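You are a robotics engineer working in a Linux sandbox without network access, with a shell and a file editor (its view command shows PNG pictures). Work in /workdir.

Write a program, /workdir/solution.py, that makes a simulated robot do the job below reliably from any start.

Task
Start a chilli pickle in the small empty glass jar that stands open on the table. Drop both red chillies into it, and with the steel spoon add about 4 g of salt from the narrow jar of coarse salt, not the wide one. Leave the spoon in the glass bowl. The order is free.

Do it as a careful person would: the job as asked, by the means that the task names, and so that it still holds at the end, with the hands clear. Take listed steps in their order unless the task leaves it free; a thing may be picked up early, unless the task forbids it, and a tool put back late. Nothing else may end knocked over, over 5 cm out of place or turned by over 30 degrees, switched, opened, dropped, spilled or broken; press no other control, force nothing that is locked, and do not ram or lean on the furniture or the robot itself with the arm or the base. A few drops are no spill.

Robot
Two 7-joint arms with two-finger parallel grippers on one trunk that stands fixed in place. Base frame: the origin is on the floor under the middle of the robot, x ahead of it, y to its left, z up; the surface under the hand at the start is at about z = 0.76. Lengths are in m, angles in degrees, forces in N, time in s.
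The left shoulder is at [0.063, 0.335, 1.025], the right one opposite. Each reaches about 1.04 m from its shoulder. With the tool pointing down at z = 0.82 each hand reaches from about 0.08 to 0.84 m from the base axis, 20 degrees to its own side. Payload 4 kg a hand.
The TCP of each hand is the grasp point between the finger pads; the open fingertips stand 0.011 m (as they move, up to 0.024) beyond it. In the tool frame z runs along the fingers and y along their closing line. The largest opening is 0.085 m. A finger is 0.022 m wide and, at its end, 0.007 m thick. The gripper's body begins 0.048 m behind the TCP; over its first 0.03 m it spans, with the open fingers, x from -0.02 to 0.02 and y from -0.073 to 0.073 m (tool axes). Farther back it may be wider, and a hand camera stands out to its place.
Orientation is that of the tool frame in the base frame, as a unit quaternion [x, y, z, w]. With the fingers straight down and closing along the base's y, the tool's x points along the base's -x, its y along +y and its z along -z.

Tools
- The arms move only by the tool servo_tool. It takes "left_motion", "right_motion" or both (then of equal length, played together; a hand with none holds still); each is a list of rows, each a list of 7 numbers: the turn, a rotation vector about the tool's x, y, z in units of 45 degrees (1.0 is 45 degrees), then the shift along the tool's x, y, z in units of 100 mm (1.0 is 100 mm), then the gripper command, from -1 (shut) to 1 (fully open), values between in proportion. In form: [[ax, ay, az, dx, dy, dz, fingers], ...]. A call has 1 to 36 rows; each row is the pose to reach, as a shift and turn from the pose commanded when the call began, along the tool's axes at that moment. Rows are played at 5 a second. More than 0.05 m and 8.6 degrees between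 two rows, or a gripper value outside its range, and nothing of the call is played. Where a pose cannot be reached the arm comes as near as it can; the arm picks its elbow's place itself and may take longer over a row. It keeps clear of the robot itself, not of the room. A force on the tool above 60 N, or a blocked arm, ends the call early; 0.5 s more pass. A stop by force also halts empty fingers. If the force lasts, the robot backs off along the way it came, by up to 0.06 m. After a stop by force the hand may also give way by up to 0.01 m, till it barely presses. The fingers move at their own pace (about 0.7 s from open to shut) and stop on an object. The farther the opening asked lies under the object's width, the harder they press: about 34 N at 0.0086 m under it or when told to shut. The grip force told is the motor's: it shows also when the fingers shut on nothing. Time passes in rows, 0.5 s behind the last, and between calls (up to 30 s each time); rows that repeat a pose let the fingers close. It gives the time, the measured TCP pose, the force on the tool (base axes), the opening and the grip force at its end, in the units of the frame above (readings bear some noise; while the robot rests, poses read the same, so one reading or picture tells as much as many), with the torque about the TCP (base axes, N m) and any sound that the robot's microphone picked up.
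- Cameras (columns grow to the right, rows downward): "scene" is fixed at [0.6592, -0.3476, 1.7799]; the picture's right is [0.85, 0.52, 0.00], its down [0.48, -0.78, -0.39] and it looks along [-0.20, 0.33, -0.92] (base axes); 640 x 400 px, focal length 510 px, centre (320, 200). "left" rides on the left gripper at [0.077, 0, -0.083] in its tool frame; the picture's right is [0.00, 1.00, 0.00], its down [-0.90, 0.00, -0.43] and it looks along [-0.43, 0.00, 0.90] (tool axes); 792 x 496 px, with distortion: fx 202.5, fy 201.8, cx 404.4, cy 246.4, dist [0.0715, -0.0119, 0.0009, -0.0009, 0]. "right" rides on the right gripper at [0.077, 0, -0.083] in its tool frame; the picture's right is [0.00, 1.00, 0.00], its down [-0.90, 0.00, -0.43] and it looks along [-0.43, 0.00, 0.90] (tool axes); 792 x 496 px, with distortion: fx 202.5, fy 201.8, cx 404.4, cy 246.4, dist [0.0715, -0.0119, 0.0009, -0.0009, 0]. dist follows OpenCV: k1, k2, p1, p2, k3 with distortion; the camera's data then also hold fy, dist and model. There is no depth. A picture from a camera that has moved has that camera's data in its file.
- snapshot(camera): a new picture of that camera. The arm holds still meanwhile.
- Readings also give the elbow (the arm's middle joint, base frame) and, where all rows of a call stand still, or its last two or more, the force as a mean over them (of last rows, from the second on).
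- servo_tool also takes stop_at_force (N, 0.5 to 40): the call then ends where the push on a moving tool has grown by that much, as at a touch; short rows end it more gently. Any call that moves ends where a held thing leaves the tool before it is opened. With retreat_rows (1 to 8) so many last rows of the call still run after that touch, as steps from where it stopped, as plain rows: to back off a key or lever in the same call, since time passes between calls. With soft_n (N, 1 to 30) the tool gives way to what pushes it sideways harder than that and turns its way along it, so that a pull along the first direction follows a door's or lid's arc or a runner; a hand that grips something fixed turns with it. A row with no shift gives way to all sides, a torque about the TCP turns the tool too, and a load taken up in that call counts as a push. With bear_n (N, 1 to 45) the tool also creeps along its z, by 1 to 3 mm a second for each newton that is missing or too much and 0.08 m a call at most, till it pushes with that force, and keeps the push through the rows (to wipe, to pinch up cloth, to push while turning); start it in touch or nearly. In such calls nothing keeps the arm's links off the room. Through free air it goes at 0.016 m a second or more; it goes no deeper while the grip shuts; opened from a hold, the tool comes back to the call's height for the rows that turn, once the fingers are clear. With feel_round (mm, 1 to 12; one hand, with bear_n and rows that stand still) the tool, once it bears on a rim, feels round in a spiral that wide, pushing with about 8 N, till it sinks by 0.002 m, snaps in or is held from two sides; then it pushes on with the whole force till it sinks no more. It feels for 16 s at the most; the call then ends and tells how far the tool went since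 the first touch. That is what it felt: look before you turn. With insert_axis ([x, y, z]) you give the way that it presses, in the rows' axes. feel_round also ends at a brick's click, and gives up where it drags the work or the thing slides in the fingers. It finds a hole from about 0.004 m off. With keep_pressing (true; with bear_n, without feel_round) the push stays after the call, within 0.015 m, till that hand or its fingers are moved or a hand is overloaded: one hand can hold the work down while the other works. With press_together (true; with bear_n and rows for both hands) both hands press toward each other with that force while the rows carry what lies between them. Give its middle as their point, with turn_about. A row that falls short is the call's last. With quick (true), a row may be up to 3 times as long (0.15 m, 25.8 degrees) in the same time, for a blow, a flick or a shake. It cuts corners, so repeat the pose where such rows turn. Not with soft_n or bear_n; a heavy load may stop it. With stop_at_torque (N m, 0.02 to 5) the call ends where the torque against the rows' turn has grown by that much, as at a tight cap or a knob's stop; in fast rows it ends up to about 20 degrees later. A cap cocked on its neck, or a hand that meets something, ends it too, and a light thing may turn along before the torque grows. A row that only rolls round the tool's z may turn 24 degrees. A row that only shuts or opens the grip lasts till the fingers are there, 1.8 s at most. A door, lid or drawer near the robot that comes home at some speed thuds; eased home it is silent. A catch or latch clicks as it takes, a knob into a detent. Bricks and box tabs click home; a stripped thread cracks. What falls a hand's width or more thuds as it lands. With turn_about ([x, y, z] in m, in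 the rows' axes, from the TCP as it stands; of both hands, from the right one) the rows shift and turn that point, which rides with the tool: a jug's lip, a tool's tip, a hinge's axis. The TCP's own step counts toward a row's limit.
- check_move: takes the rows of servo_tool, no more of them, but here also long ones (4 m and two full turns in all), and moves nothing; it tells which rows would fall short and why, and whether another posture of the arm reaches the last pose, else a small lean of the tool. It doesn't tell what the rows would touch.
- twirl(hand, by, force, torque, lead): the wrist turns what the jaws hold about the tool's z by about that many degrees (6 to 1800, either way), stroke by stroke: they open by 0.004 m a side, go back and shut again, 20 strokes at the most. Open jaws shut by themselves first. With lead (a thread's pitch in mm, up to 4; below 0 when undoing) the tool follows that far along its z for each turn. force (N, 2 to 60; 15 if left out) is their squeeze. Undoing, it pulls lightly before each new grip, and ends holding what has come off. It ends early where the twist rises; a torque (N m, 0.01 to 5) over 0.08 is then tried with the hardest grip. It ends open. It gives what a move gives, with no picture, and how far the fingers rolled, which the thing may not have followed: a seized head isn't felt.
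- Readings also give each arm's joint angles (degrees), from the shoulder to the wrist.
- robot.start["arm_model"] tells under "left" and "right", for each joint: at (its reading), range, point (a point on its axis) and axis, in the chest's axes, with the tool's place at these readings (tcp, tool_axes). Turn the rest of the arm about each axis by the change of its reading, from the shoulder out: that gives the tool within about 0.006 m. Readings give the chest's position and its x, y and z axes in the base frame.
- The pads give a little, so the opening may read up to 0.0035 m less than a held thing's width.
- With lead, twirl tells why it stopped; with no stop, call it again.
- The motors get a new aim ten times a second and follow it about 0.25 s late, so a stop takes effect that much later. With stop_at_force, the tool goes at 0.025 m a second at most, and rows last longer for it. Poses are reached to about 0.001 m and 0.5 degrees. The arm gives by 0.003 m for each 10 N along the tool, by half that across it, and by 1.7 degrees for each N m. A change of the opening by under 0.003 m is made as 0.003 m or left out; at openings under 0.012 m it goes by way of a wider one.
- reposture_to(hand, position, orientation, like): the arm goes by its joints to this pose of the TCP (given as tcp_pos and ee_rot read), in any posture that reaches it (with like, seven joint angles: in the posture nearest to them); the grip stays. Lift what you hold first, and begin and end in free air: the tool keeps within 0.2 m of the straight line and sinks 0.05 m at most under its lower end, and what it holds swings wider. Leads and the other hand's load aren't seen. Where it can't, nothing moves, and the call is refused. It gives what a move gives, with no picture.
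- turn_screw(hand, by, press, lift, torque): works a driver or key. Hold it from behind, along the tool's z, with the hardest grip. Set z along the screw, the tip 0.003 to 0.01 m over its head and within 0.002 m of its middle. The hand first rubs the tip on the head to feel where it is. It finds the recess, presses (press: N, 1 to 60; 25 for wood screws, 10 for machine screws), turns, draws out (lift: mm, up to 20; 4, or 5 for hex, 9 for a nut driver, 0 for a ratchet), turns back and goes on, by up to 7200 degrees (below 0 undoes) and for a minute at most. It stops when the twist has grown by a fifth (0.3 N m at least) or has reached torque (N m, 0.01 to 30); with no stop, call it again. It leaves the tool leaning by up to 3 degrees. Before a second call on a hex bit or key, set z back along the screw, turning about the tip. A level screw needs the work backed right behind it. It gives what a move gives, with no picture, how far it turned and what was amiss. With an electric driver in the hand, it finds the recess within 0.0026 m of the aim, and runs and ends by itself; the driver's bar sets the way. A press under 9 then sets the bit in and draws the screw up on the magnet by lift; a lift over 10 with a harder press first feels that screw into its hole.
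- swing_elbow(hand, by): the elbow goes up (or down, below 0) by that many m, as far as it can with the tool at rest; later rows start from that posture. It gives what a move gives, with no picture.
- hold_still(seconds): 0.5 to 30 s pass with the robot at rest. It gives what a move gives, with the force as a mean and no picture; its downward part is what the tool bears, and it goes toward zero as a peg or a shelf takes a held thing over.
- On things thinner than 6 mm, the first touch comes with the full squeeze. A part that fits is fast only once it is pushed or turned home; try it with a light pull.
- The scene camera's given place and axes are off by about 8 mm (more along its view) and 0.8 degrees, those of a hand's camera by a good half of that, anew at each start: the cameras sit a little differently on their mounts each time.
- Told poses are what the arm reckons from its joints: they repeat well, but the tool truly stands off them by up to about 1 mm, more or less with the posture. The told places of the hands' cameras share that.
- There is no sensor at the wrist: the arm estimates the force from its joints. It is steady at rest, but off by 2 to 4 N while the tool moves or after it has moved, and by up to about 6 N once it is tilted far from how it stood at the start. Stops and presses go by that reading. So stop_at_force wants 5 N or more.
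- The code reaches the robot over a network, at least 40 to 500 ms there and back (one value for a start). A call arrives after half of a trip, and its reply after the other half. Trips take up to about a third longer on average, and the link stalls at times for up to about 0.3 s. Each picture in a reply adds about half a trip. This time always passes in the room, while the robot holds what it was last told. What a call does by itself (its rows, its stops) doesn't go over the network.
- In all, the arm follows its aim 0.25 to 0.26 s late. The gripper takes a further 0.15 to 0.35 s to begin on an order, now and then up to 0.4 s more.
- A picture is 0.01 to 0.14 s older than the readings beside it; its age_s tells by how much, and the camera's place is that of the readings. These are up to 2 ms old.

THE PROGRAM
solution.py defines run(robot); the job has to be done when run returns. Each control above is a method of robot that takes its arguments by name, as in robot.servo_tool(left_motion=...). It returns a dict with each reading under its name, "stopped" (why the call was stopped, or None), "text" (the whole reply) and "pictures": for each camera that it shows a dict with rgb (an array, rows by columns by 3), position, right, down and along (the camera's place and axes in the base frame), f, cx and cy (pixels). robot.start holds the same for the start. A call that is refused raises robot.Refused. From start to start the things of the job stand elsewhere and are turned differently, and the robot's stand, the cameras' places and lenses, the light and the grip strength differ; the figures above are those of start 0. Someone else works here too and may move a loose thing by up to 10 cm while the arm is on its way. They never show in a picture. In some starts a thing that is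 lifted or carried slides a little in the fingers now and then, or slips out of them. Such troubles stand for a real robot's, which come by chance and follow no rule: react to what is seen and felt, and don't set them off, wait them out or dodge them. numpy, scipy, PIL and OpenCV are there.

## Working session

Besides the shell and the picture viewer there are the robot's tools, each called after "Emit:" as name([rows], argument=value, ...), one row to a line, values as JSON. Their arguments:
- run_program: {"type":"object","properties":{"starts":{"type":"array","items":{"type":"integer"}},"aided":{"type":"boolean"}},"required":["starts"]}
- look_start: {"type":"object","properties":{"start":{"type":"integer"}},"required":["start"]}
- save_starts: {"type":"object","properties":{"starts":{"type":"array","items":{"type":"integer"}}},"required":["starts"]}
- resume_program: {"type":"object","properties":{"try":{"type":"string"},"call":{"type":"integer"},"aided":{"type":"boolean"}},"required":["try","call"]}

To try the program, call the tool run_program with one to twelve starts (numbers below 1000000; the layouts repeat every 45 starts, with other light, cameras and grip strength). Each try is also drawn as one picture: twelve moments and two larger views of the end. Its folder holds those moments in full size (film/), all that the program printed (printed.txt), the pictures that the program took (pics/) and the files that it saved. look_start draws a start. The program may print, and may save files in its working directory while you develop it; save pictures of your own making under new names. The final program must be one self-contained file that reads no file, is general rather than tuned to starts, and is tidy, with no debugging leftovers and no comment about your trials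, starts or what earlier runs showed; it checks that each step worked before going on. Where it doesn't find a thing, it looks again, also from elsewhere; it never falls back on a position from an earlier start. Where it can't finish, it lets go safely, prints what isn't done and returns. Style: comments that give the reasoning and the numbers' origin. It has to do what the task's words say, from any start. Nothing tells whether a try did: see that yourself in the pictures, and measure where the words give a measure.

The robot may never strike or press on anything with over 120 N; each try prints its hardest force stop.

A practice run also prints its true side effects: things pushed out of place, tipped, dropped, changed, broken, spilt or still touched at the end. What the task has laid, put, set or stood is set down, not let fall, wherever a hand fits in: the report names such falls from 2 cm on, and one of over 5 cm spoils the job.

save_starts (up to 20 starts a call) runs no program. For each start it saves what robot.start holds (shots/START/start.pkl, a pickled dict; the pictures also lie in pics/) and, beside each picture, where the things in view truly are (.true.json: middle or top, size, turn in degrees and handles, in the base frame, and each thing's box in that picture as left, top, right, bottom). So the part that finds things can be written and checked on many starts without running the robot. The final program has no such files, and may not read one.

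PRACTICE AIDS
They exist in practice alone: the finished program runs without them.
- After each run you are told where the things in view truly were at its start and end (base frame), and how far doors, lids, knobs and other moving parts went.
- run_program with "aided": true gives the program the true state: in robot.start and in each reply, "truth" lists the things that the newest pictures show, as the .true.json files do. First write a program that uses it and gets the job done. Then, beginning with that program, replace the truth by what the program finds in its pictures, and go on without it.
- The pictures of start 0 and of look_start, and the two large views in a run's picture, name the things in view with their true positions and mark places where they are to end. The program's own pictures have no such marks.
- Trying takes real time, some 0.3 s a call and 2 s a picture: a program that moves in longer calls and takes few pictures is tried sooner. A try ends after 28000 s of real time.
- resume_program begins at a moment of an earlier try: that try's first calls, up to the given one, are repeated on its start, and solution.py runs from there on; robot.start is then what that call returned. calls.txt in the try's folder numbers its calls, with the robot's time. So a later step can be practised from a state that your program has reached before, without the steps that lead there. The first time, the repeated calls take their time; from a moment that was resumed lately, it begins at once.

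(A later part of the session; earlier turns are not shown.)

```bash
cd /workdir && cat exp/grip.py dev/debug.py; for s in 5 12 8 11; do echo == $s; cut -c1-220 runs/016_start$s/log.txt; done
```

```text
ROLL = [0]
def from_behind(spoon):
    grip = spoon @ pose((0, 0, 0.017), turn([0, 0, 1], ROLL[0]))
    return [shifted(back(grip, 0.075), 0.02 * UP), back(grip, 0.05), grip, shifted(back(grip, 0.01), 0.09 * UP)]
def _grasp(self, hand, name, widths, in_hand, balls, _g0=Job.grasp):
    _g0(self, hand, name, (0, 0.016) if hand == 'right' else widths, in_hand, balls)
Job.grasp = _grasp
def where(job, what):
    job.picture('right'); c = TRUTH('spoon')
    DEBUG('IN HAND', ROLL[0], what, job.now['time_s'], job.opening('right'), [(1000 * carry(inverse(job.tool('right') @ job.in_hand['right']), x)).round(1) for x in c])
def run(robot):
    job = Job(robot)
    job.look_around()
    rest = REST['right']
    for roll in (-90, -90, 0):
        ROLL[0] = roll; REST['right'] = rest @ pose(rotation=turn([0, 0, 1], roll))
        try:
            job.insist(job.take_spoon)
            where(job, 'rest')
            for k in range(3):
                T = job.aim['right']
                job.go('right', shifted(T, [0, 0.08, -0.06]), shifted(T, [0.05, 0.08, 0]), shifted(T, [0.05, 0, 0]), T, step=0.012)
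                where(job, 'carry')
            if roll == 0: job.see_held_spoon()
            job.see_held_spoon = lambda *a: True
            job.lay_spoon_down(); del job.see_held_spoon
            DEBUG('LAID', TRUTH('spoon'))
        except (GiveUp, Slipped) as e:
            DEBUG('FAILED', roll, e); print(e)
            if job.held['right']: return

import pickle as _pickle
_last = {}
def DEBUG(*a):
    np.set_printoptions(suppress=True, linewidth=200)
    with open('log.txt', 'a') as f: print(*a, file=f)
def TRUTH(name):
    return [t['centre'] for t in _last.get('truth') or [] if t['name'] == name]
def _picture(self, camera, reply=None, _plain=Hands.picture):
    import sys
    reply = reply or self.robot.snapshot(camera=camera)
    p = _plain(self, camera, reply); _last['truth'] = reply.get('truth'); n = _last['n'] = _last.get('n', -1) + 1
    chain = []; f = sys._getframe(1)
    while f and len(chain) < 4: chain.append(f.f_code.co_name); f = f.f_back
    meta = dict(name=camera, told=p.told, mount=p.mount.copy(), opening=p.opening, tools={h: self.tool(h) for h in HANDS}, in_hand=dict(getattr(self, 'in_hand', {})),
                load=dict(self.load), places=dict(getattr(self, 'places', {})), truth=_last['truth'], chain=chain, tag=_last.pop('tag', ''), time=self.now['time_s'])
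    _last.setdefault('metas', []).append(meta)
    with open('metas.pkl', 'wb') as f: _pickle.dump(_last['metas'], f)
    DEBUG('      pic', n, camera, self.now['time_s'], meta['tag'], chain[:3])
    return p
Hands.picture = _picture
def TAG(t): _last['tag'] = t
class _Logged:
    def __init__(s, robot, hands): s.r, s.h, s.start, s.Refused = robot, hands, robot.start, robot.Refused
    def __getattr__(s, name):
        def call(**k):
            import sys
            r = getattr(s.r, name)(**k)
            if name != 'snapshot':
                hs = [h for h in HANDS if h + '_motion' in k or k.get('hand') == h] or HANDS
                chain = []; f = sys._getframe(1)
                while f and len(chain) < 6: chain.append(f.f_code.co_name); f = f.f_back
                with open('moves.txt', 'a') as f:
                    print(r['time_s'], name, [c for c in chain if c not in ('play', 'move', 'go')][:3], *[(h, len(k.get(h + '_motion', [])), r[h + '_tcp_pos'], np.round(r[h + '_joint angles']).astype(int).tolist(), r[h + '_gripper_width'], r[h + '_contact_force']) for h in hs],
                          r['stopped'], [l for l in r['text'].split('\n') if not l.startswith(('left_', 'right_', 'time_s', 'chest', 'truth'))], file=f)
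            return r
        return call
def _init(self, robot, _plain=Hands.__init__): _plain(self, _Logged(robot, self))
Hands.__init__ = _init
== 5
      pic 0 left 0.0  ['__init__', '__init__', '__init__']
      pic 1 right 0.0  ['__init__', '__init__', '__init__']
      pic 2 left 5.2  ['look_from', 'survey', 'look_around']
      pic 3 right 10.7  ['look_from', 'survey', 'look_around']
      pic 4 right 13.1  ['look_from', 'survey', 'look_around']
      pic 5 left 16.7  ['look_from', 'survey', 'look_around']
salt jar [0.8175 0.2279 0.8835] 0.56
glass bowl [0.6887 0.1071 0.8114] 0.45
empty jar [ 0.871  -0.0737  0.878 ] 0.55
   cand [ 0.332 -0.128  0.766] len 0.070 w 0.0128 str 2.50
   cand [ 0.398 -0.393  0.766] len 0.064 w 0.0113 str 2.65
   cand [0.798 0.442 0.766] len 0.037 w 0.0163 str 1.74
   spoon [ 6.6904  7.0028  0.0592 23.9784  0.0006] 0.52
      pic 6 left 28.7  ['view', 'still_there', 'spoon_still_there']
   check glass bowl [0.6883 0.1068 0.8114] [-0.0003 -0.0003  0.    ] 0.57 [[0.688, 0.108, 0.787]]
   spoon [ 6.3666  6.3145  0.061  24.4978 -0.0008] 0.32
   grasp left spoon 0.0129 20.8 [-1.1, -0.9, 0.3] 35.0
SLIP the spoon slipped out of the left hand 41.9 stopped in row 16 (left hand): the held thing left the tool; the commanded pose is now the measured one [array([0.667, 0.023, 0.854]), array([ 0.68, -0.17,  1.02])]
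      pic 7 left 46.9  ['view', 'still_there', 'come_to']
   check glass bowl [0.6887 0.1071 0.8114] [0.0004 0.0003 0.    ] 0.51 [[0.688, 0.108, 0.787]]
   spoon [260.1396  -2.0179   0.0564  23.5642   0.0004] 0.4
      pic 8 right 56.3  ['view', 'still_there', 'spoon_still_there']
   check glass bowl [0.6873 0.106  0.8114] [-0.0014 -0.0011  0.    ] 0.41 [[0.688, 0.108, 0.787]]
   spoon [237.9579   4.8275   0.0584  27.5238   0.    ] 0.39
      pic 9 right 58.0  ['view', 'still_there', 'spoon_still_there']
   check glass bowl [0.687  0.1066 0.8114] [-0.0004  0.0006  0.    ] 0.42 [[0.688, 0.108, 0.787]]
   spoon [197.9974  35.456    0.0571  25.3455  -0.0004] 0.32
      pic 10 right 60.0  ['view', 'still_there', 'spoon_still_there']
   check glass bowl [0.6869 0.1087 0.8114] [-0.0001  0.0021  0.    ] 0.43 [[0.688, 0.108, 0.787]]
   spoon [211.268  -10.779    0.0558  23.444    0.004 ] 0.39
   grasp right spoon 0.0 17.4 [1.4, 1.3, -0.8] 65.6
      pic 11 right 71.1  ['where', 'run', '<module>']
IN HAND -90 rest 71.1 0.0 [array([-152.8,  -88.9,  423.1])]
      pic 12 right 77.8  ['where', 'run', '<module>']
IN HAND -90 carry 77.8 0.0 [array([-152.5,  -90. ,  422.5])]
      pic 13 right 84.5  ['where', 'run', '<module>']
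IN HAND -90 carry 84.5 0.0 [array([-152.5,  -89.3,  422.7])]
      pic 14 right 91.2  ['where', 'run', '<module>']
IN HAND -90 carry 91.2 0.0 [array([-153.5,  -89.8,  422.7])]
      pic 15 right 95.2  ['view', 'still_there', 'come_to']
   check glass bowl [0.6875 0.1078 0.8114] [ 0.0006 -0.0009  0.    ] 0.47 [[0.688, 0.108, 0.787]]
      pic 16 right 102.9  ['view', 'still_there', 'spoon_still_there']
   check glass bowl [0.6881 0.1089 0.8114] [0.0005 0.0011 0.    ] 0.45 [[0.688, 0.108, 0.787]]
   spoon [188.7278  30.4074   0.0507  27.0035  -0.0012] 0.35
LAID [[0.682, 0.067, 0.799]]
   elbow right [ 0.152 -0.214  0.074] [ 53.  44.  24. 128.  14. -56.  69.] (np.float64(0.0007643575776037675), np.float64(0.2706710905037575)) 118.7
      pic 17 right 118.7  ['view', 'still_there', 'spoon_still_there']
   check glass bowl [0.6871 0.1095 0.8114] [-0.0009  0.0006  0.    ] 0.43 [[0.688, 0.108, 0.787]]
   spoon [225.5762 -39.7367   0.0799  26.6     -0.0004] 0.45
   elbow right [ 0.291 -0.261  0.059] [ 66.  43.   5. 116. -68. -51. 110.] (np.float64(0.0004510438653224565), np.float64(0.11248125469374616)) 123.7
      pic 18 right 123.7  ['view', 'still_there', 'spoon_still_there']
   check glass bowl [0.6886 0.1079 0.8114] [ 0.0014 -0.0016  0.    ] 0.51 [[0.688, 0.108, 0.787]]
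   spoon [261.7168   1.513    0.0595  21.4496   0.0001] 0.35
      pic 19 right 128.8  ['view', 'still_there', 'spoon_still_there']
   check glass bowl [0.6871 0.105  0.8114] [-0.0014 -0.0029  0.    ] 0.4 [[0.688, 0.108, 0.787]]
   spoon [221.4914  27.4117   0.076   24.5327  -0.0001] 0.28
      pic 20 right 130.6  ['view', 'still_there', 'spoon_still_there']
   check glass bowl [0.6869 0.1065 0.8114] [-0.0002  0.0015  0.    ] 0.41 [[0.688, 0.108, 0.787]]
   spoon [219.6134  10.5876   0.0763  25.6446   0.0006] 0.29
      pic 21 right 132.8  ['view', 'still_there', 'spoon_still_there']
   check glass bowl [0.6881 0.1081 0.8114] [0.0011 0.0016 0.    ] 0.41 [[0.688, 0.108, 0.787]]
   spoon [185.7487  29.4434   0.0834  26.4808  -0.0002] 0.31
      pic 22 right 135.6  ['view', 'still_there', 'spoon_still_there']
   check glass bowl [0.687  0.1092 0.8114] [-0.001   0.0011  0.    ] 0.44 [[0.688, 0.108, 0.787]]
   spoon [186.6468  34.6488   0.0515  23.912   -0.0001] 0.23
      pic 23 right 137.3  ['view', 'still_there', 'spoon_still_there']
   check glass bowl [0.6871 0.1089 0.8114] [ 0.     -0.0004  0.    ] 0.36 [[0.688, 0.108, 0.787]]
   spoon [198.5655  -8.5213   0.0641  24.8578   0.0031] 0.39
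   grasp right spoon 0.0 16.8 [1.3, 0.5, -1.3] 142.0
      pic 24 right 147.8  ['where', 'run', '<module>']
IN HAND -90 rest 147.8 0.0 [array([-150.6,  -89.3,  423.9])]
      pic 25 right 154.5  ['where', 'run', '<module>']
IN HAND -90 carry 154.5 0.0 [array([-150.5,  -91.7,  423.3])]
      pic 26 right 161.3  ['where', 'run', '<module>']
IN HAND -90 carry 161.3 0.0 [array([-151.4,  -89.8,  423.1])]
      pic 27 right 168.0  ['where', 'run', '<module>']
IN HAND -90 carry 168.0 0.0 [array([-151.7,  -90.2,  423.1])]
      pic 28 right 171.3  ['view', 'still_there', 'come_to']
   check glass bowl [0.6882 0.1087 0.8114] [ 0.0012 -0.0001  0.    ] 0.43 [[0.688, 0.108, 0.787]]
      pic 29 right 177.9  ['view', 'still_there', 'spoon_still_there']
   check glass bowl [0.6876 0.1093 0.8114] [-0.0006  0.0005  0.    ] 0.46 [[0.688, 0.108, 0.787]]
   spoon [202.7805 -10.5162   0.0573  24.4742   0.0044] 0.38
LAID [[0.682, 0.067, 0.799]]
      pic 30 left 189.5  ['view', 'still_there', 'spoon_still_there']
   check glass bowl [0.6877 0.1069 0.8114] [ 0.0001 -0.0024  0.    ] 0.58 [[0.688, 0.108, 0.787]]
   spoon [260.1836  -2.6099   0.0568  25.411    0.0003] 0.38
      pic 31 right 197.5  ['view', 'still_there', 'spoon_still_there']
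   check glass bowl [0.6888 0.1074 0.8114] [0.0011 0.0005 0.    ] 0.58 [[0.688, 0.108, 0.787]]
   spoon [259.7571  -1.1507   0.0564  24.1094   0.0009] 0.49
   grasp right spoon 0.0129 21.0 [2.5, 2.2, 2.0] 201.7
      pic 32 right 206.6  ['where', 'run', '<module>']
IN HAND 0 rest 206.6 0.0129 [array([-13.5,   0.4,  83.6])]
      pic 33 right 213.3  ['where', 'run', '<module>']
IN HAND 0 carry 213.3 0.0129 [array([-21.8,  -0.1,  80.1])]
      pic 34 right 220.1  ['where', 'run', '<module>']
IN HAND 0 carry 220.1 0.0129 [array([-27.6,  -0. ,  75.8])]
      pic 35 right 226.8  ['where', 'run', '<module>']
IN HAND 0 carry 226.8 0.0129 [array([-30.1,  -0.4,  74.7])]
      pic 36 right 226.8  ['see_held_spoon', 'run', '<module>']
   held spoon False [ 0.0003 -0.0001 -0.0172 19.9831  0.4613] 0.04 [ 0.0539 -0.0015  0.142 ]
      pic 37 right 230.4  ['view', 'still_there', 'come_to']
   check glass bowl [0.6887 0.1073 0.8114] [-0.     -0.0001  0.    ] 0.67 [[0.688, 0.108, 0.787]]
      pic 38 right 237.6  ['view', 'still_there', 'spoon_still_there']
   check glass bowl [0.6886 0.1073 0.8114] [-0.0001 -0.      0.    ] 0.56 [[0.688, 0.108, 0.787]]
   spoon [215.7216  -0.3      0.0597  25.7258   0.0011] 0.45
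LAID [[0.655, 0.083, 0.799]]
== 12
      pic 0 left 0.0  ['__init__', '__init__', '__init__']
      pic 1 right 0.0  ['__init__', '__init__', '__init__']
      pic 2 left 5.5  ['look_from', 'survey', 'look_around']
      pic 3 right 10.6  ['look_from', 'survey', 'look_around']
      pic 4 right 12.8  ['look_from', 'survey', 'look_around']
      pic 5 left 15.6  ['look_from', 'survey', 'look_around']
salt jar [1.0067 0.2657 0.8835] 0.45
glass bowl [0.6383 0.158  0.8114] 0.52
empty jar [ 0.6608 -0.0076  0.878 ] 0.51
   cand [ 0.294 -0.207  0.766] len 0.061 w 0.0128 str 2.17
   cand [0.286 0.074 0.766] len 0.064 w 0.0108 str 2.52
   cand [ 0.732 -0.22   0.766] len 0.038 w 0.0070 str 1.88
   spoon [ 6.0433  6.2013  0.0583 24.8082  0.0006] 0.43
      pic 6 left 26.9  ['view', 'still_there', 'spoon_still_there']
   check glass bowl [0.6375 0.1577 0.8114] [-0.0008 -0.0002  0.    ] 0.59 [[0.638, 0.158, 0.787]]
   spoon [ 6.1231  4.9484  0.0728 24.975  -0.0005] 0.29
   grasp left spoon 0.0129 30.0 [0.1, -1.1, 2.9] 32.2
      pic 7 right 50.6  ['view', 'still_there', 'spoon_still_there']
   check glass bowl [0.637  0.1587 0.8114] [-0.0005  0.0009  0.    ] 0.43 [[0.638, 0.158, 0.787]]
   spoon [207.6449  10.91     0.0574  28.0481   0.0005] 0.35
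      pic 8 right 52.3  ['view', 'still_there', 'spoon_still_there']
   check glass bowl [0.6367 0.159  0.8114] [-0.0003  0.0003  0.    ] 0.47 [[0.638, 0.158, 0.787]]
   spoon [188.3379  23.6256   0.0608  25.1143   0.0008] 0.26
      pic 9 left 61.8  ['view', 'still_there', 'spoon_still_there']
   check glass bowl [0.638  0.157  0.8114] [ 0.0014 -0.002   0.    ] 0.65 [[0.638, 0.158, 0.787]]
   spoon [229.0637   5.6517   0.0579  24.5018   0.0002] 0.41
      pic 10 right 70.2  ['view', 'still_there', 'spoon_still_there']
   check glass bowl [0.6366 0.1584 0.8114] [-0.0014  0.0014  0.    ] 0.45 [[0.638, 0.158, 0.787]]
   spoon [208.1013   9.7428   0.058   28.3132   0.0002] 0.37
      pic 11 right 72.1  ['view', 'still_there', 'spoon_still_there']
   check glass bowl [0.6367 0.1592 0.8114] [0.0001 0.0008 0.    ] 0.48 [[0.638, 0.158, 0.787]]
   spoon [186.3728  23.4502   0.0708  24.4202   0.0004] 0.26
      pic 12 right 73.7  ['view', 'still_there', 'spoon_still_there']
   check glass bowl [0.6373 0.1586 0.8114] [ 0.0005 -0.0006  0.    ] 0.47 [[0.638, 0.158, 0.787]]
   spoon [185.7035  -3.3145   0.0666  26.1541   0.0009] 0.27
FAILED -90 the spoon could not be taken
      pic 13 left 81.4  ['view', 'still_there', 'spoon_still_there']
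   check glass bowl [0.6376 0.1575 0.8114] [ 0.0003 -0.0011  0.    ] 0.44 [[0.638, 0.158, 0.787]]
   spoon [228.8521   5.8734   0.0588  24.6858  -0.0004] 0.47
      pic 14 right 86.7  ['view', 'still_there', 'spoon_still_there']
   check glass bowl [0.6373 0.1587 0.8114] [-0.0003  0.0012  0.    ] 0.43 [[0.638, 0.158, 0.787]]
   spoon [208.2995  11.4592   0.0688  28.9397   0.0004] 0.4
      pic 15 right 89.0  ['view', 'still_there', 'spoon_still_there']
   check glass bowl [0.6365 0.1589 0.8114] [-0.0008  0.0002  0.    ] 0.46 [[0.638, 0.158, 0.787]]
   spoon [209.0587 -16.1212   0.0676  24.9084   0.0004] 0.3
      pic 16 left 95.5  ['view', 'still_there', 'spoon_still_there']
   check glass bowl [0.6372 0.1578 0.8114] [ 0.0007 -0.0011  0.    ] 0.45 [[0.638, 0.158, 0.787]]
   spoon [228.9967   5.6054   0.059   24.4737  -0.0001] 0.44
      pic 17 right 101.7  ['view', 'still_there', 'spoon_still_there']
   check glass bowl [0.6364 0.1581 0.8114] [-0.0008  0.0003  0.    ] 0.42 [[0.638, 0.158, 0.787]]
   spoon [204.7126  36.7737   0.0491  23.4181  -0.0003] 0.28
      pic 18 right 103.7  ['view', 'still_there', 'spoon_still_there']
   check glass bowl [0.6369 0.1584 0.8114] [0.0005 0.0003 0.    ] 0.51 [[0.638, 0.158, 0.787]]
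   spoon [208.7376   3.8227   0.0539  26.5552   0.0001] 0.43
< truncated lines 233-258 >
...31 29.8 [-3.4, -0.2, 1.3] 160.0
      pic 28 right 164.7  ['where', 'run', '<module>']
IN HAND 0 rest 164.7 0.0131 [array([-6.5,  0.5, 84.9])]
      pic 29 right 171.2  ['where', 'run', '<module>']
IN HAND 0 carry 171.2 0.0131 [array([-10. ,   0.2,  84.5])]
      pic 30 right 177.7  ['where', 'run', '<module>']
IN HAND 0 carry 177.7 0.0131 [array([-10. ,   0.5,  84.2])]
      pic 31 right 184.2  ['where', 'run', '<module>']
IN HAND 0 carry 184.2 0.0131 [array([-9.5, -0.1, 85. ])]
      pic 32 right 184.2  ['see_held_spoon', 'run', '<module>']
   held spoon False [ 0.0013 -0.     -0.0153 -3.8018 -0.2948] 0.37 [-0.0138  0.0008  0.152 ]
      pic 33 right 187.7  ['view', 'still_there', 'come_to']
   check glass bowl [0.637  0.1583 0.8114] [-0.0002  0.0002  0.    ] 0.63 [[0.638, 0.158, 0.787]]
      pic 34 right 194.0  ['view', 'still_there', 'spoon_still_there']
   check glass bowl [0.6372 0.1581 0.8114] [ 0.0002 -0.0002  0.    ] 0.58 [[0.638, 0.158, 0.787]]
   spoon [219.2841   2.5915   0.0596  25.6165   0.0006] 0.38
LAID [[0.606, 0.132, 0.799]]
== 8
      pic 0 left 0.0  ['__init__', '__init__', '__init__']
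      pic 1 right 0.0  ['__init__', '__init__', '__init__']
      pic 2 left 5.5  ['look_from', 'survey', 'look_around']
      pic 3 right 10.7  ['look_from', 'survey', 'look_around']
      pic 4 right 13.1  ['look_from', 'survey', 'look_around']
      pic 5 left 16.4  ['look_from', 'survey', 'look_around']
salt jar [0.7954 0.0474 0.8835] 0.59
glass bowl [0.6381 0.2079 0.8114] 0.53
empty jar [ 0.6351 -0.0038  0.878 ] 0.56
   cand [ 0.409 -0.287  0.766] len 0.061 w 0.0126 str 2.45
   cand [0.41  0.042 0.766] len 0.067 w 0.0096 str 2.25
   spoon [ 6.6617  6.8008  0.0554 24.616   0.0007] 0.42
      pic 6 left 28.1  ['view', 'still_there', 'spoon_still_there']
   check glass bowl [0.638  0.2082 0.8114] [-0.0001  0.0003  0.    ] 0.66 [[0.638, 0.208, 0.787]]
   spoon [ 6.8939  8.353   0.0685 24.5957 -0.0001] 0.32
   grasp left spoon 0.0132 42.1 [-0.1, -0.3, 2.1] 33.6
      pic 7 right 52.4  ['view', 'still_there', 'spoon_still_there']
   check glass bowl [0.6362 0.2073 0.8114] [-0.0017 -0.0009  0.    ] 0.39 [[0.638, 0.208, 0.787]]
   spoon [193.4596  20.4057   0.0674  26.3289  -0.0009] 0.21
      pic 8 left 55.5  ['view', 'still_there', 'come_to']
   check glass bowl [0.6377 0.2075 0.8114] [0.0015 0.0003 0.    ] 0.72 [[0.638, 0.208, 0.787]]
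   spoon [217.3076   7.6773   0.06    23.8772   0.0002] 0.49
      pic 9 right 58.2  ['view', 'still_there', 'spoon_still_there']
   check glass bowl [0.6365 0.2078 0.8114] [-0.0012  0.0003  0.    ] 0.46 [[0.638, 0.208, 0.787]]
   spoon [195.1125  17.7546   0.0683  25.063   -0.0011] 0.18
      pic 10 left 61.6  ['view', 'still_there', 'come_to']
   check glass bowl [0.6379 0.2076 0.8114] [ 0.0014 -0.0002  0.    ] 0.7 [[0.638, 0.208, 0.787]]
   spoon [217.2441   7.4292   0.0599  24.4667   0.0003] 0.49
      pic 11 right 64.3  ['view', 'still_there', 'spoon_still_there']
   check glass bowl [0.6367 0.2075 0.8114] [-0.0012 -0.      0.    ] 0.42 [[0.638, 0.208, 0.787]]
   spoon [196.9548  10.3138   0.0733  25.646   -0.0009] 0.19
      pic 12 left 67.5  ['view', 'still_there', 'come_to']
   check glass bowl [0.6379 0.2075 0.8114] [ 0.0012 -0.      0.    ] 0.71 [[0.638, 0.208, 0.787]]
   spoon [217.2924   7.5481   0.06    23.8981   0.0002] 0.49
      pic 13 right 70.2  ['view', 'still_there', 'spoon_still_there']
   check glass bowl [0.6365 0.208  0.8114] [-0.0014  0.0005  0.    ] 0.43 [[0.638, 0.208, 0.787]]
   spoon [190.4795  25.7543   0.0676  24.7623  -0.0011] 0.13
      pic 14 left 73.7  ['view', 'still_there', 'come_to']
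   check glass bowl [0.6375 0.2071 0.8114] [ 0.001  -0.0009  0.    ] 0.71 [[0.638, 0.208, 0.787]]
   spoon [217.4679   7.328    0.0597  24.0425   0.0001] 0.49
      pic 15 right 76.6  ['view', 'still_there', 'spoon_still_there']
   check glass bowl [0.6362 0.208  0.8114] [-0.0012  0.0009  0.    ] 0.45 [[0.638, 0.208, 0.787]]
   spoon [198.804    6.5996   0.0694  25.371   -0.0006] 0.14
      pic 16 left 79.8  ['view', 'still_there', 'come_to']
   check glass bowl [0.6375 0.2076 0.8114] [ 0.0013 -0.0004  0.    ] 0.69 [[0.638, 0.208, 0.787]]
   spoon [217.1888   8.0975   0.0582  23.9859   0.0005] 0.49
      pic 17 right 82.8  ['view', 'still_there', 'spoon_still_there']
   check glass bowl [0.6369 0.2076 0.8114] [-0.0006  0.      0.    ] 0.44 [[0.638, 0.208, 0.787]]
   spoon [198.1422   8.5788   0.0638  25.8936  -0.0011] 0.17
FAILED -90 the spoon could not be taken
      pic 18 left 86.2  ['view', 'still_there', 'come_to']
   check glass bowl [0.6378 0.2078 0.8114] [0.0008 0.0002 0.    ] 0.7 [[0.638, 0.208, 0.787]]
   spoon [217.3276   7.723    0.0591  23.9907   0.0002] 0.49
      pic 19 right 89.1  ['view', 'still_there', 'spoon_still_there']
   check glass bowl [0.6363 0.2087 0.8114] [-0.0014  0.001   0.    ] 0.41 [[0.638, 0.208, 0.787]]
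   spoon [196.5577  15.0364   0.0638  24.7363  -0.001 ] 0.16
      pic 20 left 92.3  ['view', 'still_there', 'come_to']
   check glass bowl [0.6374 0.2077 0.8114] [ 0.0011 -0.001   0.    ] 0.71 [[0.638, 0.208, 0.787]]
   spoon [217.3429   7.9294   0.0581  23.78     0.0002] 0.49
      pic 21 right 95.0  ['view', 'still_there', 'spoon_still_there']
   check glass bowl [0.6364 0.2081 0.8114] [-0.001   0.0004  0.    ] 0.46 [[0.638, 0.208, 0.787]]
   spoon [196.9666  12.8311   0.0727  26.3112  -0.0017] 0.14
      pic 22 left 98.2  ['view', 'still_there', 'come_to']
   check glass bowl [0.6376 0.2075 0.8114] [ 0.0012 -0.0006  0.    ] 0.7 [[0.638, 0.208, 0.787]]
   spoon [217.2927   7.8686   0.058   24.0515   0.0002] 0.49
      pic 23 right 100.9  ['view', 'still_there', 'spoon_still_there']
   check glass bowl [0.6366 0.2078 0.8114] [-0.0011  0.0004  0.    ] 0.45 [[0.638, 0.208, 0.787]]
   spoon [198.9302   6.6774   0.0786  25.6185  -0.0005] 0.15
      pic 24 left 104.2  ['view', 'still_there', 'come_to']
   check glass bowl [0.6377 0.2075 0.8114] [ 0.0011 -0.0004  0.    ] 0.7 [[0.638, 0.208, 0.787]]
   spoon [217.3135   7.7923   0.0594  23.9217   0.    ] 0.49
      pic 25 right 107.0  ['view', 'still_there', 'spoon_still_there']
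   check glass bowl [0.6369 0.208  0.8114] [-0.0008  0.0005  0.    ] 0.46 [[0.638, 0.208, 0.787]]
   spoon [184.307   31.0398   0.0701  24.9742  -0.0012] 0.2
      pic 26 left 110.3  ['view', 'still_there', 'come_to']
   check glass bowl [0.6375 0.2079 0.8114] [ 0.0005 -0.0001  0.    ] 0.72 [[0.638, 0.208, 0.787]]
   spoon [217.4218   7.7244   0.0592  23.9347   0.0004] 0.49
      pic 27 right 113.0  ['view', 'still_there', 'spoon_still_there']
   check glass bowl [0.6364 0.2074 0.8114] [-0.0011 -0.0005  0.    ] 0.42 [[0.638, 0.208, 0.787]]
   spoon [195.5809  16.173    0.0655  24.2838  -0.0006] 0.16
      pic 28 left 116.2  ['view', 'still_there', 'come_to']
   check glass bowl [0.6378 0.2074 0.8114] [ 0.0014 -0.      0.    ] 0.71 [[0.638, 0.208, 0.787]]
   spoon [217.0155   8.4613   0.0576  23.4031   0.0005] 0.49
      pic 29 right 119.0  ['view', 'still_there', 'spoon_still_there']
   check glass bowl [0.6368 0.2075 0.8114] [-0.001   0.0002  0.    ] 0.44 [[0.638, 0.208, 0.787]]
   spoon [194.6444  19.2244   0.073   23.7822  -0.0006] 0.12
      pic 30 left 122.3  ['view', 'still_there', 'come_to']
   check glass bowl [0.6373 0.2074 0.8114] [ 0.0006 -0.0001  0.    ] 0.72 [[0.638, 0.208, 0.787]]
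   spoon [217.4819   6.994    0.06    24.5624  -0.    ] 0.49
      pic 31 right 125.0  ['view', 'still_there', 'spoon_still_there']
   check glass bowl [0.6373 0.2082 0.8114] [0.     0.0008 0.    ] 0.42 [[0.638, 0.208, 0.787]]
   spoon [197.6292   8.6766   0.0875  25.618    0.    ] 0.17
FAILED -90 the spoon could not be taken
      pic 32 left 128.3  ['view', 'still_there', 'come_to']
   check glass bowl [0.638  0.2074 0.8114] [ 0.0007 -0.0008  0.    ] 0.71 [[0.638, 0.208, 0.787]]
   spoon [217.3391   7.6704   0.0592  23.9239   0.0002] 0.49
   elbow right [-0.069  0.075  0.03 ] [ 35.  46.  -8. 128.   1. -59.   6.] (np.float64(0.0008377208466743353), np.float64(0.2692561311784245)) 134.9
      pic 33 right 134.9  ['view', 'still_there', 'spoon_still_there']
   check glass bowl [0.6383 0.2089 0.8114] [0.0003 0.0014 0.    ] 0.6 [[0.638, 0.208, 0.787]]
   spoon [216.9983   7.7714   0.0561  22.0007   0.0005] 0.3
   grasp right spoon 0.0132 41.9 [-1.3, -1.2, 0.6] 138.8
      pic 34 right 143.4  ['where', 'run', '<module>']
IN HAND 0 rest 143.4 0.0132 [array([-8.3,  1.2, 80.2])]
      pic 35 right 149.9  ['where', 'run', '<module>']
IN HAND 0 carry 149.9 0.0129 [array([-8.8,  0.2, 80.1])]
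      pic 36 right 156.5  ['where', 'run', '<module>']
IN HAND 0 carry 156.5 0.0129 [array([-8.5,  0.3, 80.6])]
      pic 37 right 163.1  ['where', 'run', '<module>']
IN HAND 0 carry 163.1 0.0129 [array([-10.4,   0.4,  79.5])]
      pic 38 right 163.1  ['see_held_spoon', 'run', '<module>']
   held spoon False [-0.0002 -0.     -0.0194 -4.1737  0.108 ] 0.3 [-0.0164 -0.0003  0.1479]
      pic 39 right 166.6  ['view', 'still_there', 'come_to']
   check glass bowl [0.638  0.2081 0.8114] [-0.0004 -0.0008  0.    ] 0.55 [[0.638, 0.208, 0.787]]
      pic 40 right 172.8  ['view', 'still_there', 'spoon_still_there']
   check glass bowl [0.638  0.2087 0.8114] [0.     0.0006 0.    ] 0.56 [[0.638, 0.208, 0.787]]
   spoon [223.4763   0.8942   0.062   26.5643   0.0003] 0.28
LAID [[0.608, 0.179, 0.799]]
== 11
      pic 0 left 0.0  ['__init__', '__init__', '__init__']
      pic 1 right 0.0  ['__init__', '__init__', '__init__']
      pic 2 left 5.2  ['look_from', 'survey', 'look_around']
      pic 3 right 10.9  ['look_from', 'survey', 'look_around']
      pic 4 right 13.1  ['look_from', 'survey', 'look_around']
      pic 5 left 15.7  ['look_from', 'survey', 'look_around']
salt jar [0.9212 0.0441 0.8835] 0.46
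glass bowl [0.6892 0.1579 0.8114] 0.47
empty jar [ 0.691  -0.0601  0.878 ] 0.57
   cand [0.389 0.021 0.766] len 0.068 w 0.0103 str 2.47
   cand [ 0.382 -0.228  0.766] len 0.061 w 0.0086 str 2.65
   spoon [ 6.5686  6.9658  0.0576 24.0191  0.0004] 0.56
      pic 6 left 27.0  ['view', 'still_there', 'spoon_still_there']
   check glass bowl [0.6892 0.1589 0.8114] [0.    0.001 0.   ] 0.63 [[0.688, 0.158, 0.787]]
   spoon [ 6.3489  5.743   0.0608 24.5648 -0.0003] 0.43
   grasp left spoon 0.0132 28.9 [-0.1, 1.0, -0.2] 32.3
      pic 7 right 50.4  ['view', 'still_there', 'spoon_still_there']
   check glass bowl [0.6865 0.1587 0.8114] [-0.0027 -0.0002  0.    ] 0.44 [[0.688, 0.158, 0.787]]
   spoon [191.5531   9.1365   0.054   26.7545   0.0006] 0.35
      pic 8 left 59.4  ['view', 'still_there', 'spoon_still_there']
   check glass bowl [0.6861 0.1573 0.8114] [-0.0004 -0.0015  0.    ] 0.67 [[0.688, 0.158, 0.787]]
   spoon [210.6446   5.4677   0.0581  25.821    0.0004] 0.56
      pic 9 right 68.0  ['view', 'still_there', 'spoon_still_there']
   check glass bowl [0.6863 0.1591 0.8114] [0.0002 0.0018 0.    ] 0.43 [[0.688, 0.158, 0.787]]
   spoon [191.4392   8.8503   0.0558  27.4617   0.0011] 0.36
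      pic 10 left 77.2  ['view', 'still_there', 'spoon_still_there']
   check glass bowl [0.686  0.1576 0.8114] [-0.0004 -0.0015  0.    ] 0.68 [[0.688, 0.158, 0.787]]
   spoon [210.7184   5.7088   0.0587  25.1871   0.0001] 0.57
      pic 11 right 85.6  ['view', 'still_there', 'spoon_still_there']
   check glass bowl [0.686  0.1586 0.8114] [-0.      0.0009  0.    ] 0.44 [[0.688, 0.158, 0.787]]
   spoon [191.3911   9.2596   0.0543  27.4087   0.0008] 0.36
      pic 12 left 94.8  ['view', 'still_there', 'spoon_still_there']
   check glass bowl [0.6863 0.1572 0.8114] [ 0.0003 -0.0014  0.    ] 0.68 [[0.688, 0.158, 0.787]]
   spoon [210.4026   5.8266   0.0584  25.7974   0.0004] 0.55
FAILED -90 the spoon could not be taken
      pic 13 right 103.0  ['view', 'still_there', 'spoon_still_there']
   check glass bowl [0.6863 0.1588 0.8114] [0.     0.0017 0.    ] 0.43 [[0.688, 0.158, 0.787]]
   spoon [190.7927  13.8211   0.0756  24.6634   0.001 ] 0.32
      pic 14 right 104.7  ['view', 'still_there', 'spoon_still_there']
   check glass bowl [0.6871 0.1586 0.8114] [ 0.0009 -0.0002  0.    ] 0.43 [[0.688, 0.158, 0.787]]
   spoon [178.402    9.9009   0.0702  26.8955  -0.0007] 0.29
      pic 15 left 115.2  ['view', 'still_there', 'spoon_still_there']
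   check glass bowl [0.6857 0.1579 0.8114] [-0.0014 -0.0007  0.    ] 0.65 [[0.688, 0.158, 0.787]]
   spoon [210.7328   5.8718   0.0583  24.7644   0.0003] 0.58
      pic 16 right 124.1  ['view', 'still_there', 'spoon_still_there']
   check glass bowl [0.6853 0.1583 0.8114] [-0.0004  0.0004  0.    ] 0.42 [[0.688, 0.158, 0.787]]
   spoon [190.7826  13.1538   0.0766  25.7346   0.0008] 0.31
      pic 17 right 125.8  ['view', 'still_there', 'spoon_still_there']
   check glass bowl [0.6874 0.1583 0.8114] [0.0021 0.     0.    ] 0.43 [[0.688, 0.158, 0.787]]
   spoon [176.4942  11.4376   0.0724  26.1606   0.0008] 0.3
      pic 18 left 135.9  ['view', 'still_there', 'spoon_still_there']
   check glass bowl [0.6866 0.1579 0.8114] [-0.0008 -0.0004  0.    ] 0.7 [[0.688, 0.158, 0.787]]
   spoon [210.6141   5.9734   0.0586  24.5261   0.0004] 0.58
      pic 19 right 144.9  ['view', 'still_there', 'spoon_still_there']
   check glass bowl [0.6867 0.1589 0.8114] [0.0001 0.001  0.    ] 0.41 [[0.688, 0.158, 0.787]]
   spoon [191.5503  11.8307   0.0688  25.5024   0.0006] 0.31
FAILED -90 the spoon could not be taken
   elbow right [ 0.021 -0.061  0.02 ] [ 53.  44.  -6. 120. -41. -55.  15.] (np.float64(0.00039646705373849094), np.float64(0.09178845944214517)) 150.0
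      pic 20 right 150.0  ['view', 'still_there', 'spoon_still_there']
   check glass bowl [0.6894 0.1581 0.8114] [ 0.0027 -0.0008  0.    ] 0.59 [[0.688, 0.158, 0.787]]
   spoon [210.8309   6.729    0.0565  21.743    0.0005] 0.27
      pic 21 right 151.6  ['view', 'still_there', 'spoon_still_there']
   check glass bowl [0.6891 0.1581 0.8114] [-0.0003  0.      0.    ] 0.55 [[0.688, 0.158, 0.787]]
   spoon [210.22     5.8149   0.0563  22.2546   0.0007] 0.35
   grasp right spoon 0.0132 29.2 [-1.0, -1.8, 2.2] 155.5
      pic 22 right 161.1  ['where', 'run', '<module>']
IN HAND 0 rest 161.1 0.0132 [array([-6.7,  0.1, 82.2])]
      pic 23 right 167.6  ['where', 'run', '<module>']
IN HAND 0 carry 167.6 0.0132 [array([-8.2,  0.6, 82.4])]
      pic 24 right 174.2  ['where', 'run', '<module>']
IN HAND 0 carry 174.2 0.0132 [array([-7.9,  0.3, 81.8])]
      pic 25 right 181.5  ['where', 'run', '<module>']
IN HAND 0 carry 181.5 0.0127 [array([-7.5,  0.4, 81.7])]
      pic 26 right 181.5  ['see_held_spoon', 'run', '<module>']
   held spoon False [ 0.002  -0.0003 -0.0188 -1.9833  0.1193] 0.37 [-0.0078 -0.0007  0.149 ]
      pic 27 right 185.0  ['view', 'still_there', 'come_to']
   check glass bowl [0.6879 0.1578 0.8114] [-0.0012 -0.0004  0.    ] 0.61 [[0.688, 0.158, 0.787]]
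      pic 28 right 191.1  ['view', 'still_there', 'spoon_still_there']
   check glass bowl [0.6891 0.1583 0.8114] [0.0013 0.0005 0.    ] 0.54 [[0.688, 0.158, 0.787]]
   spoon [217.029    1.553    0.0629  26.1095   0.0006] 0.36
LAID [[0.656, 0.132, 0.799]]
```

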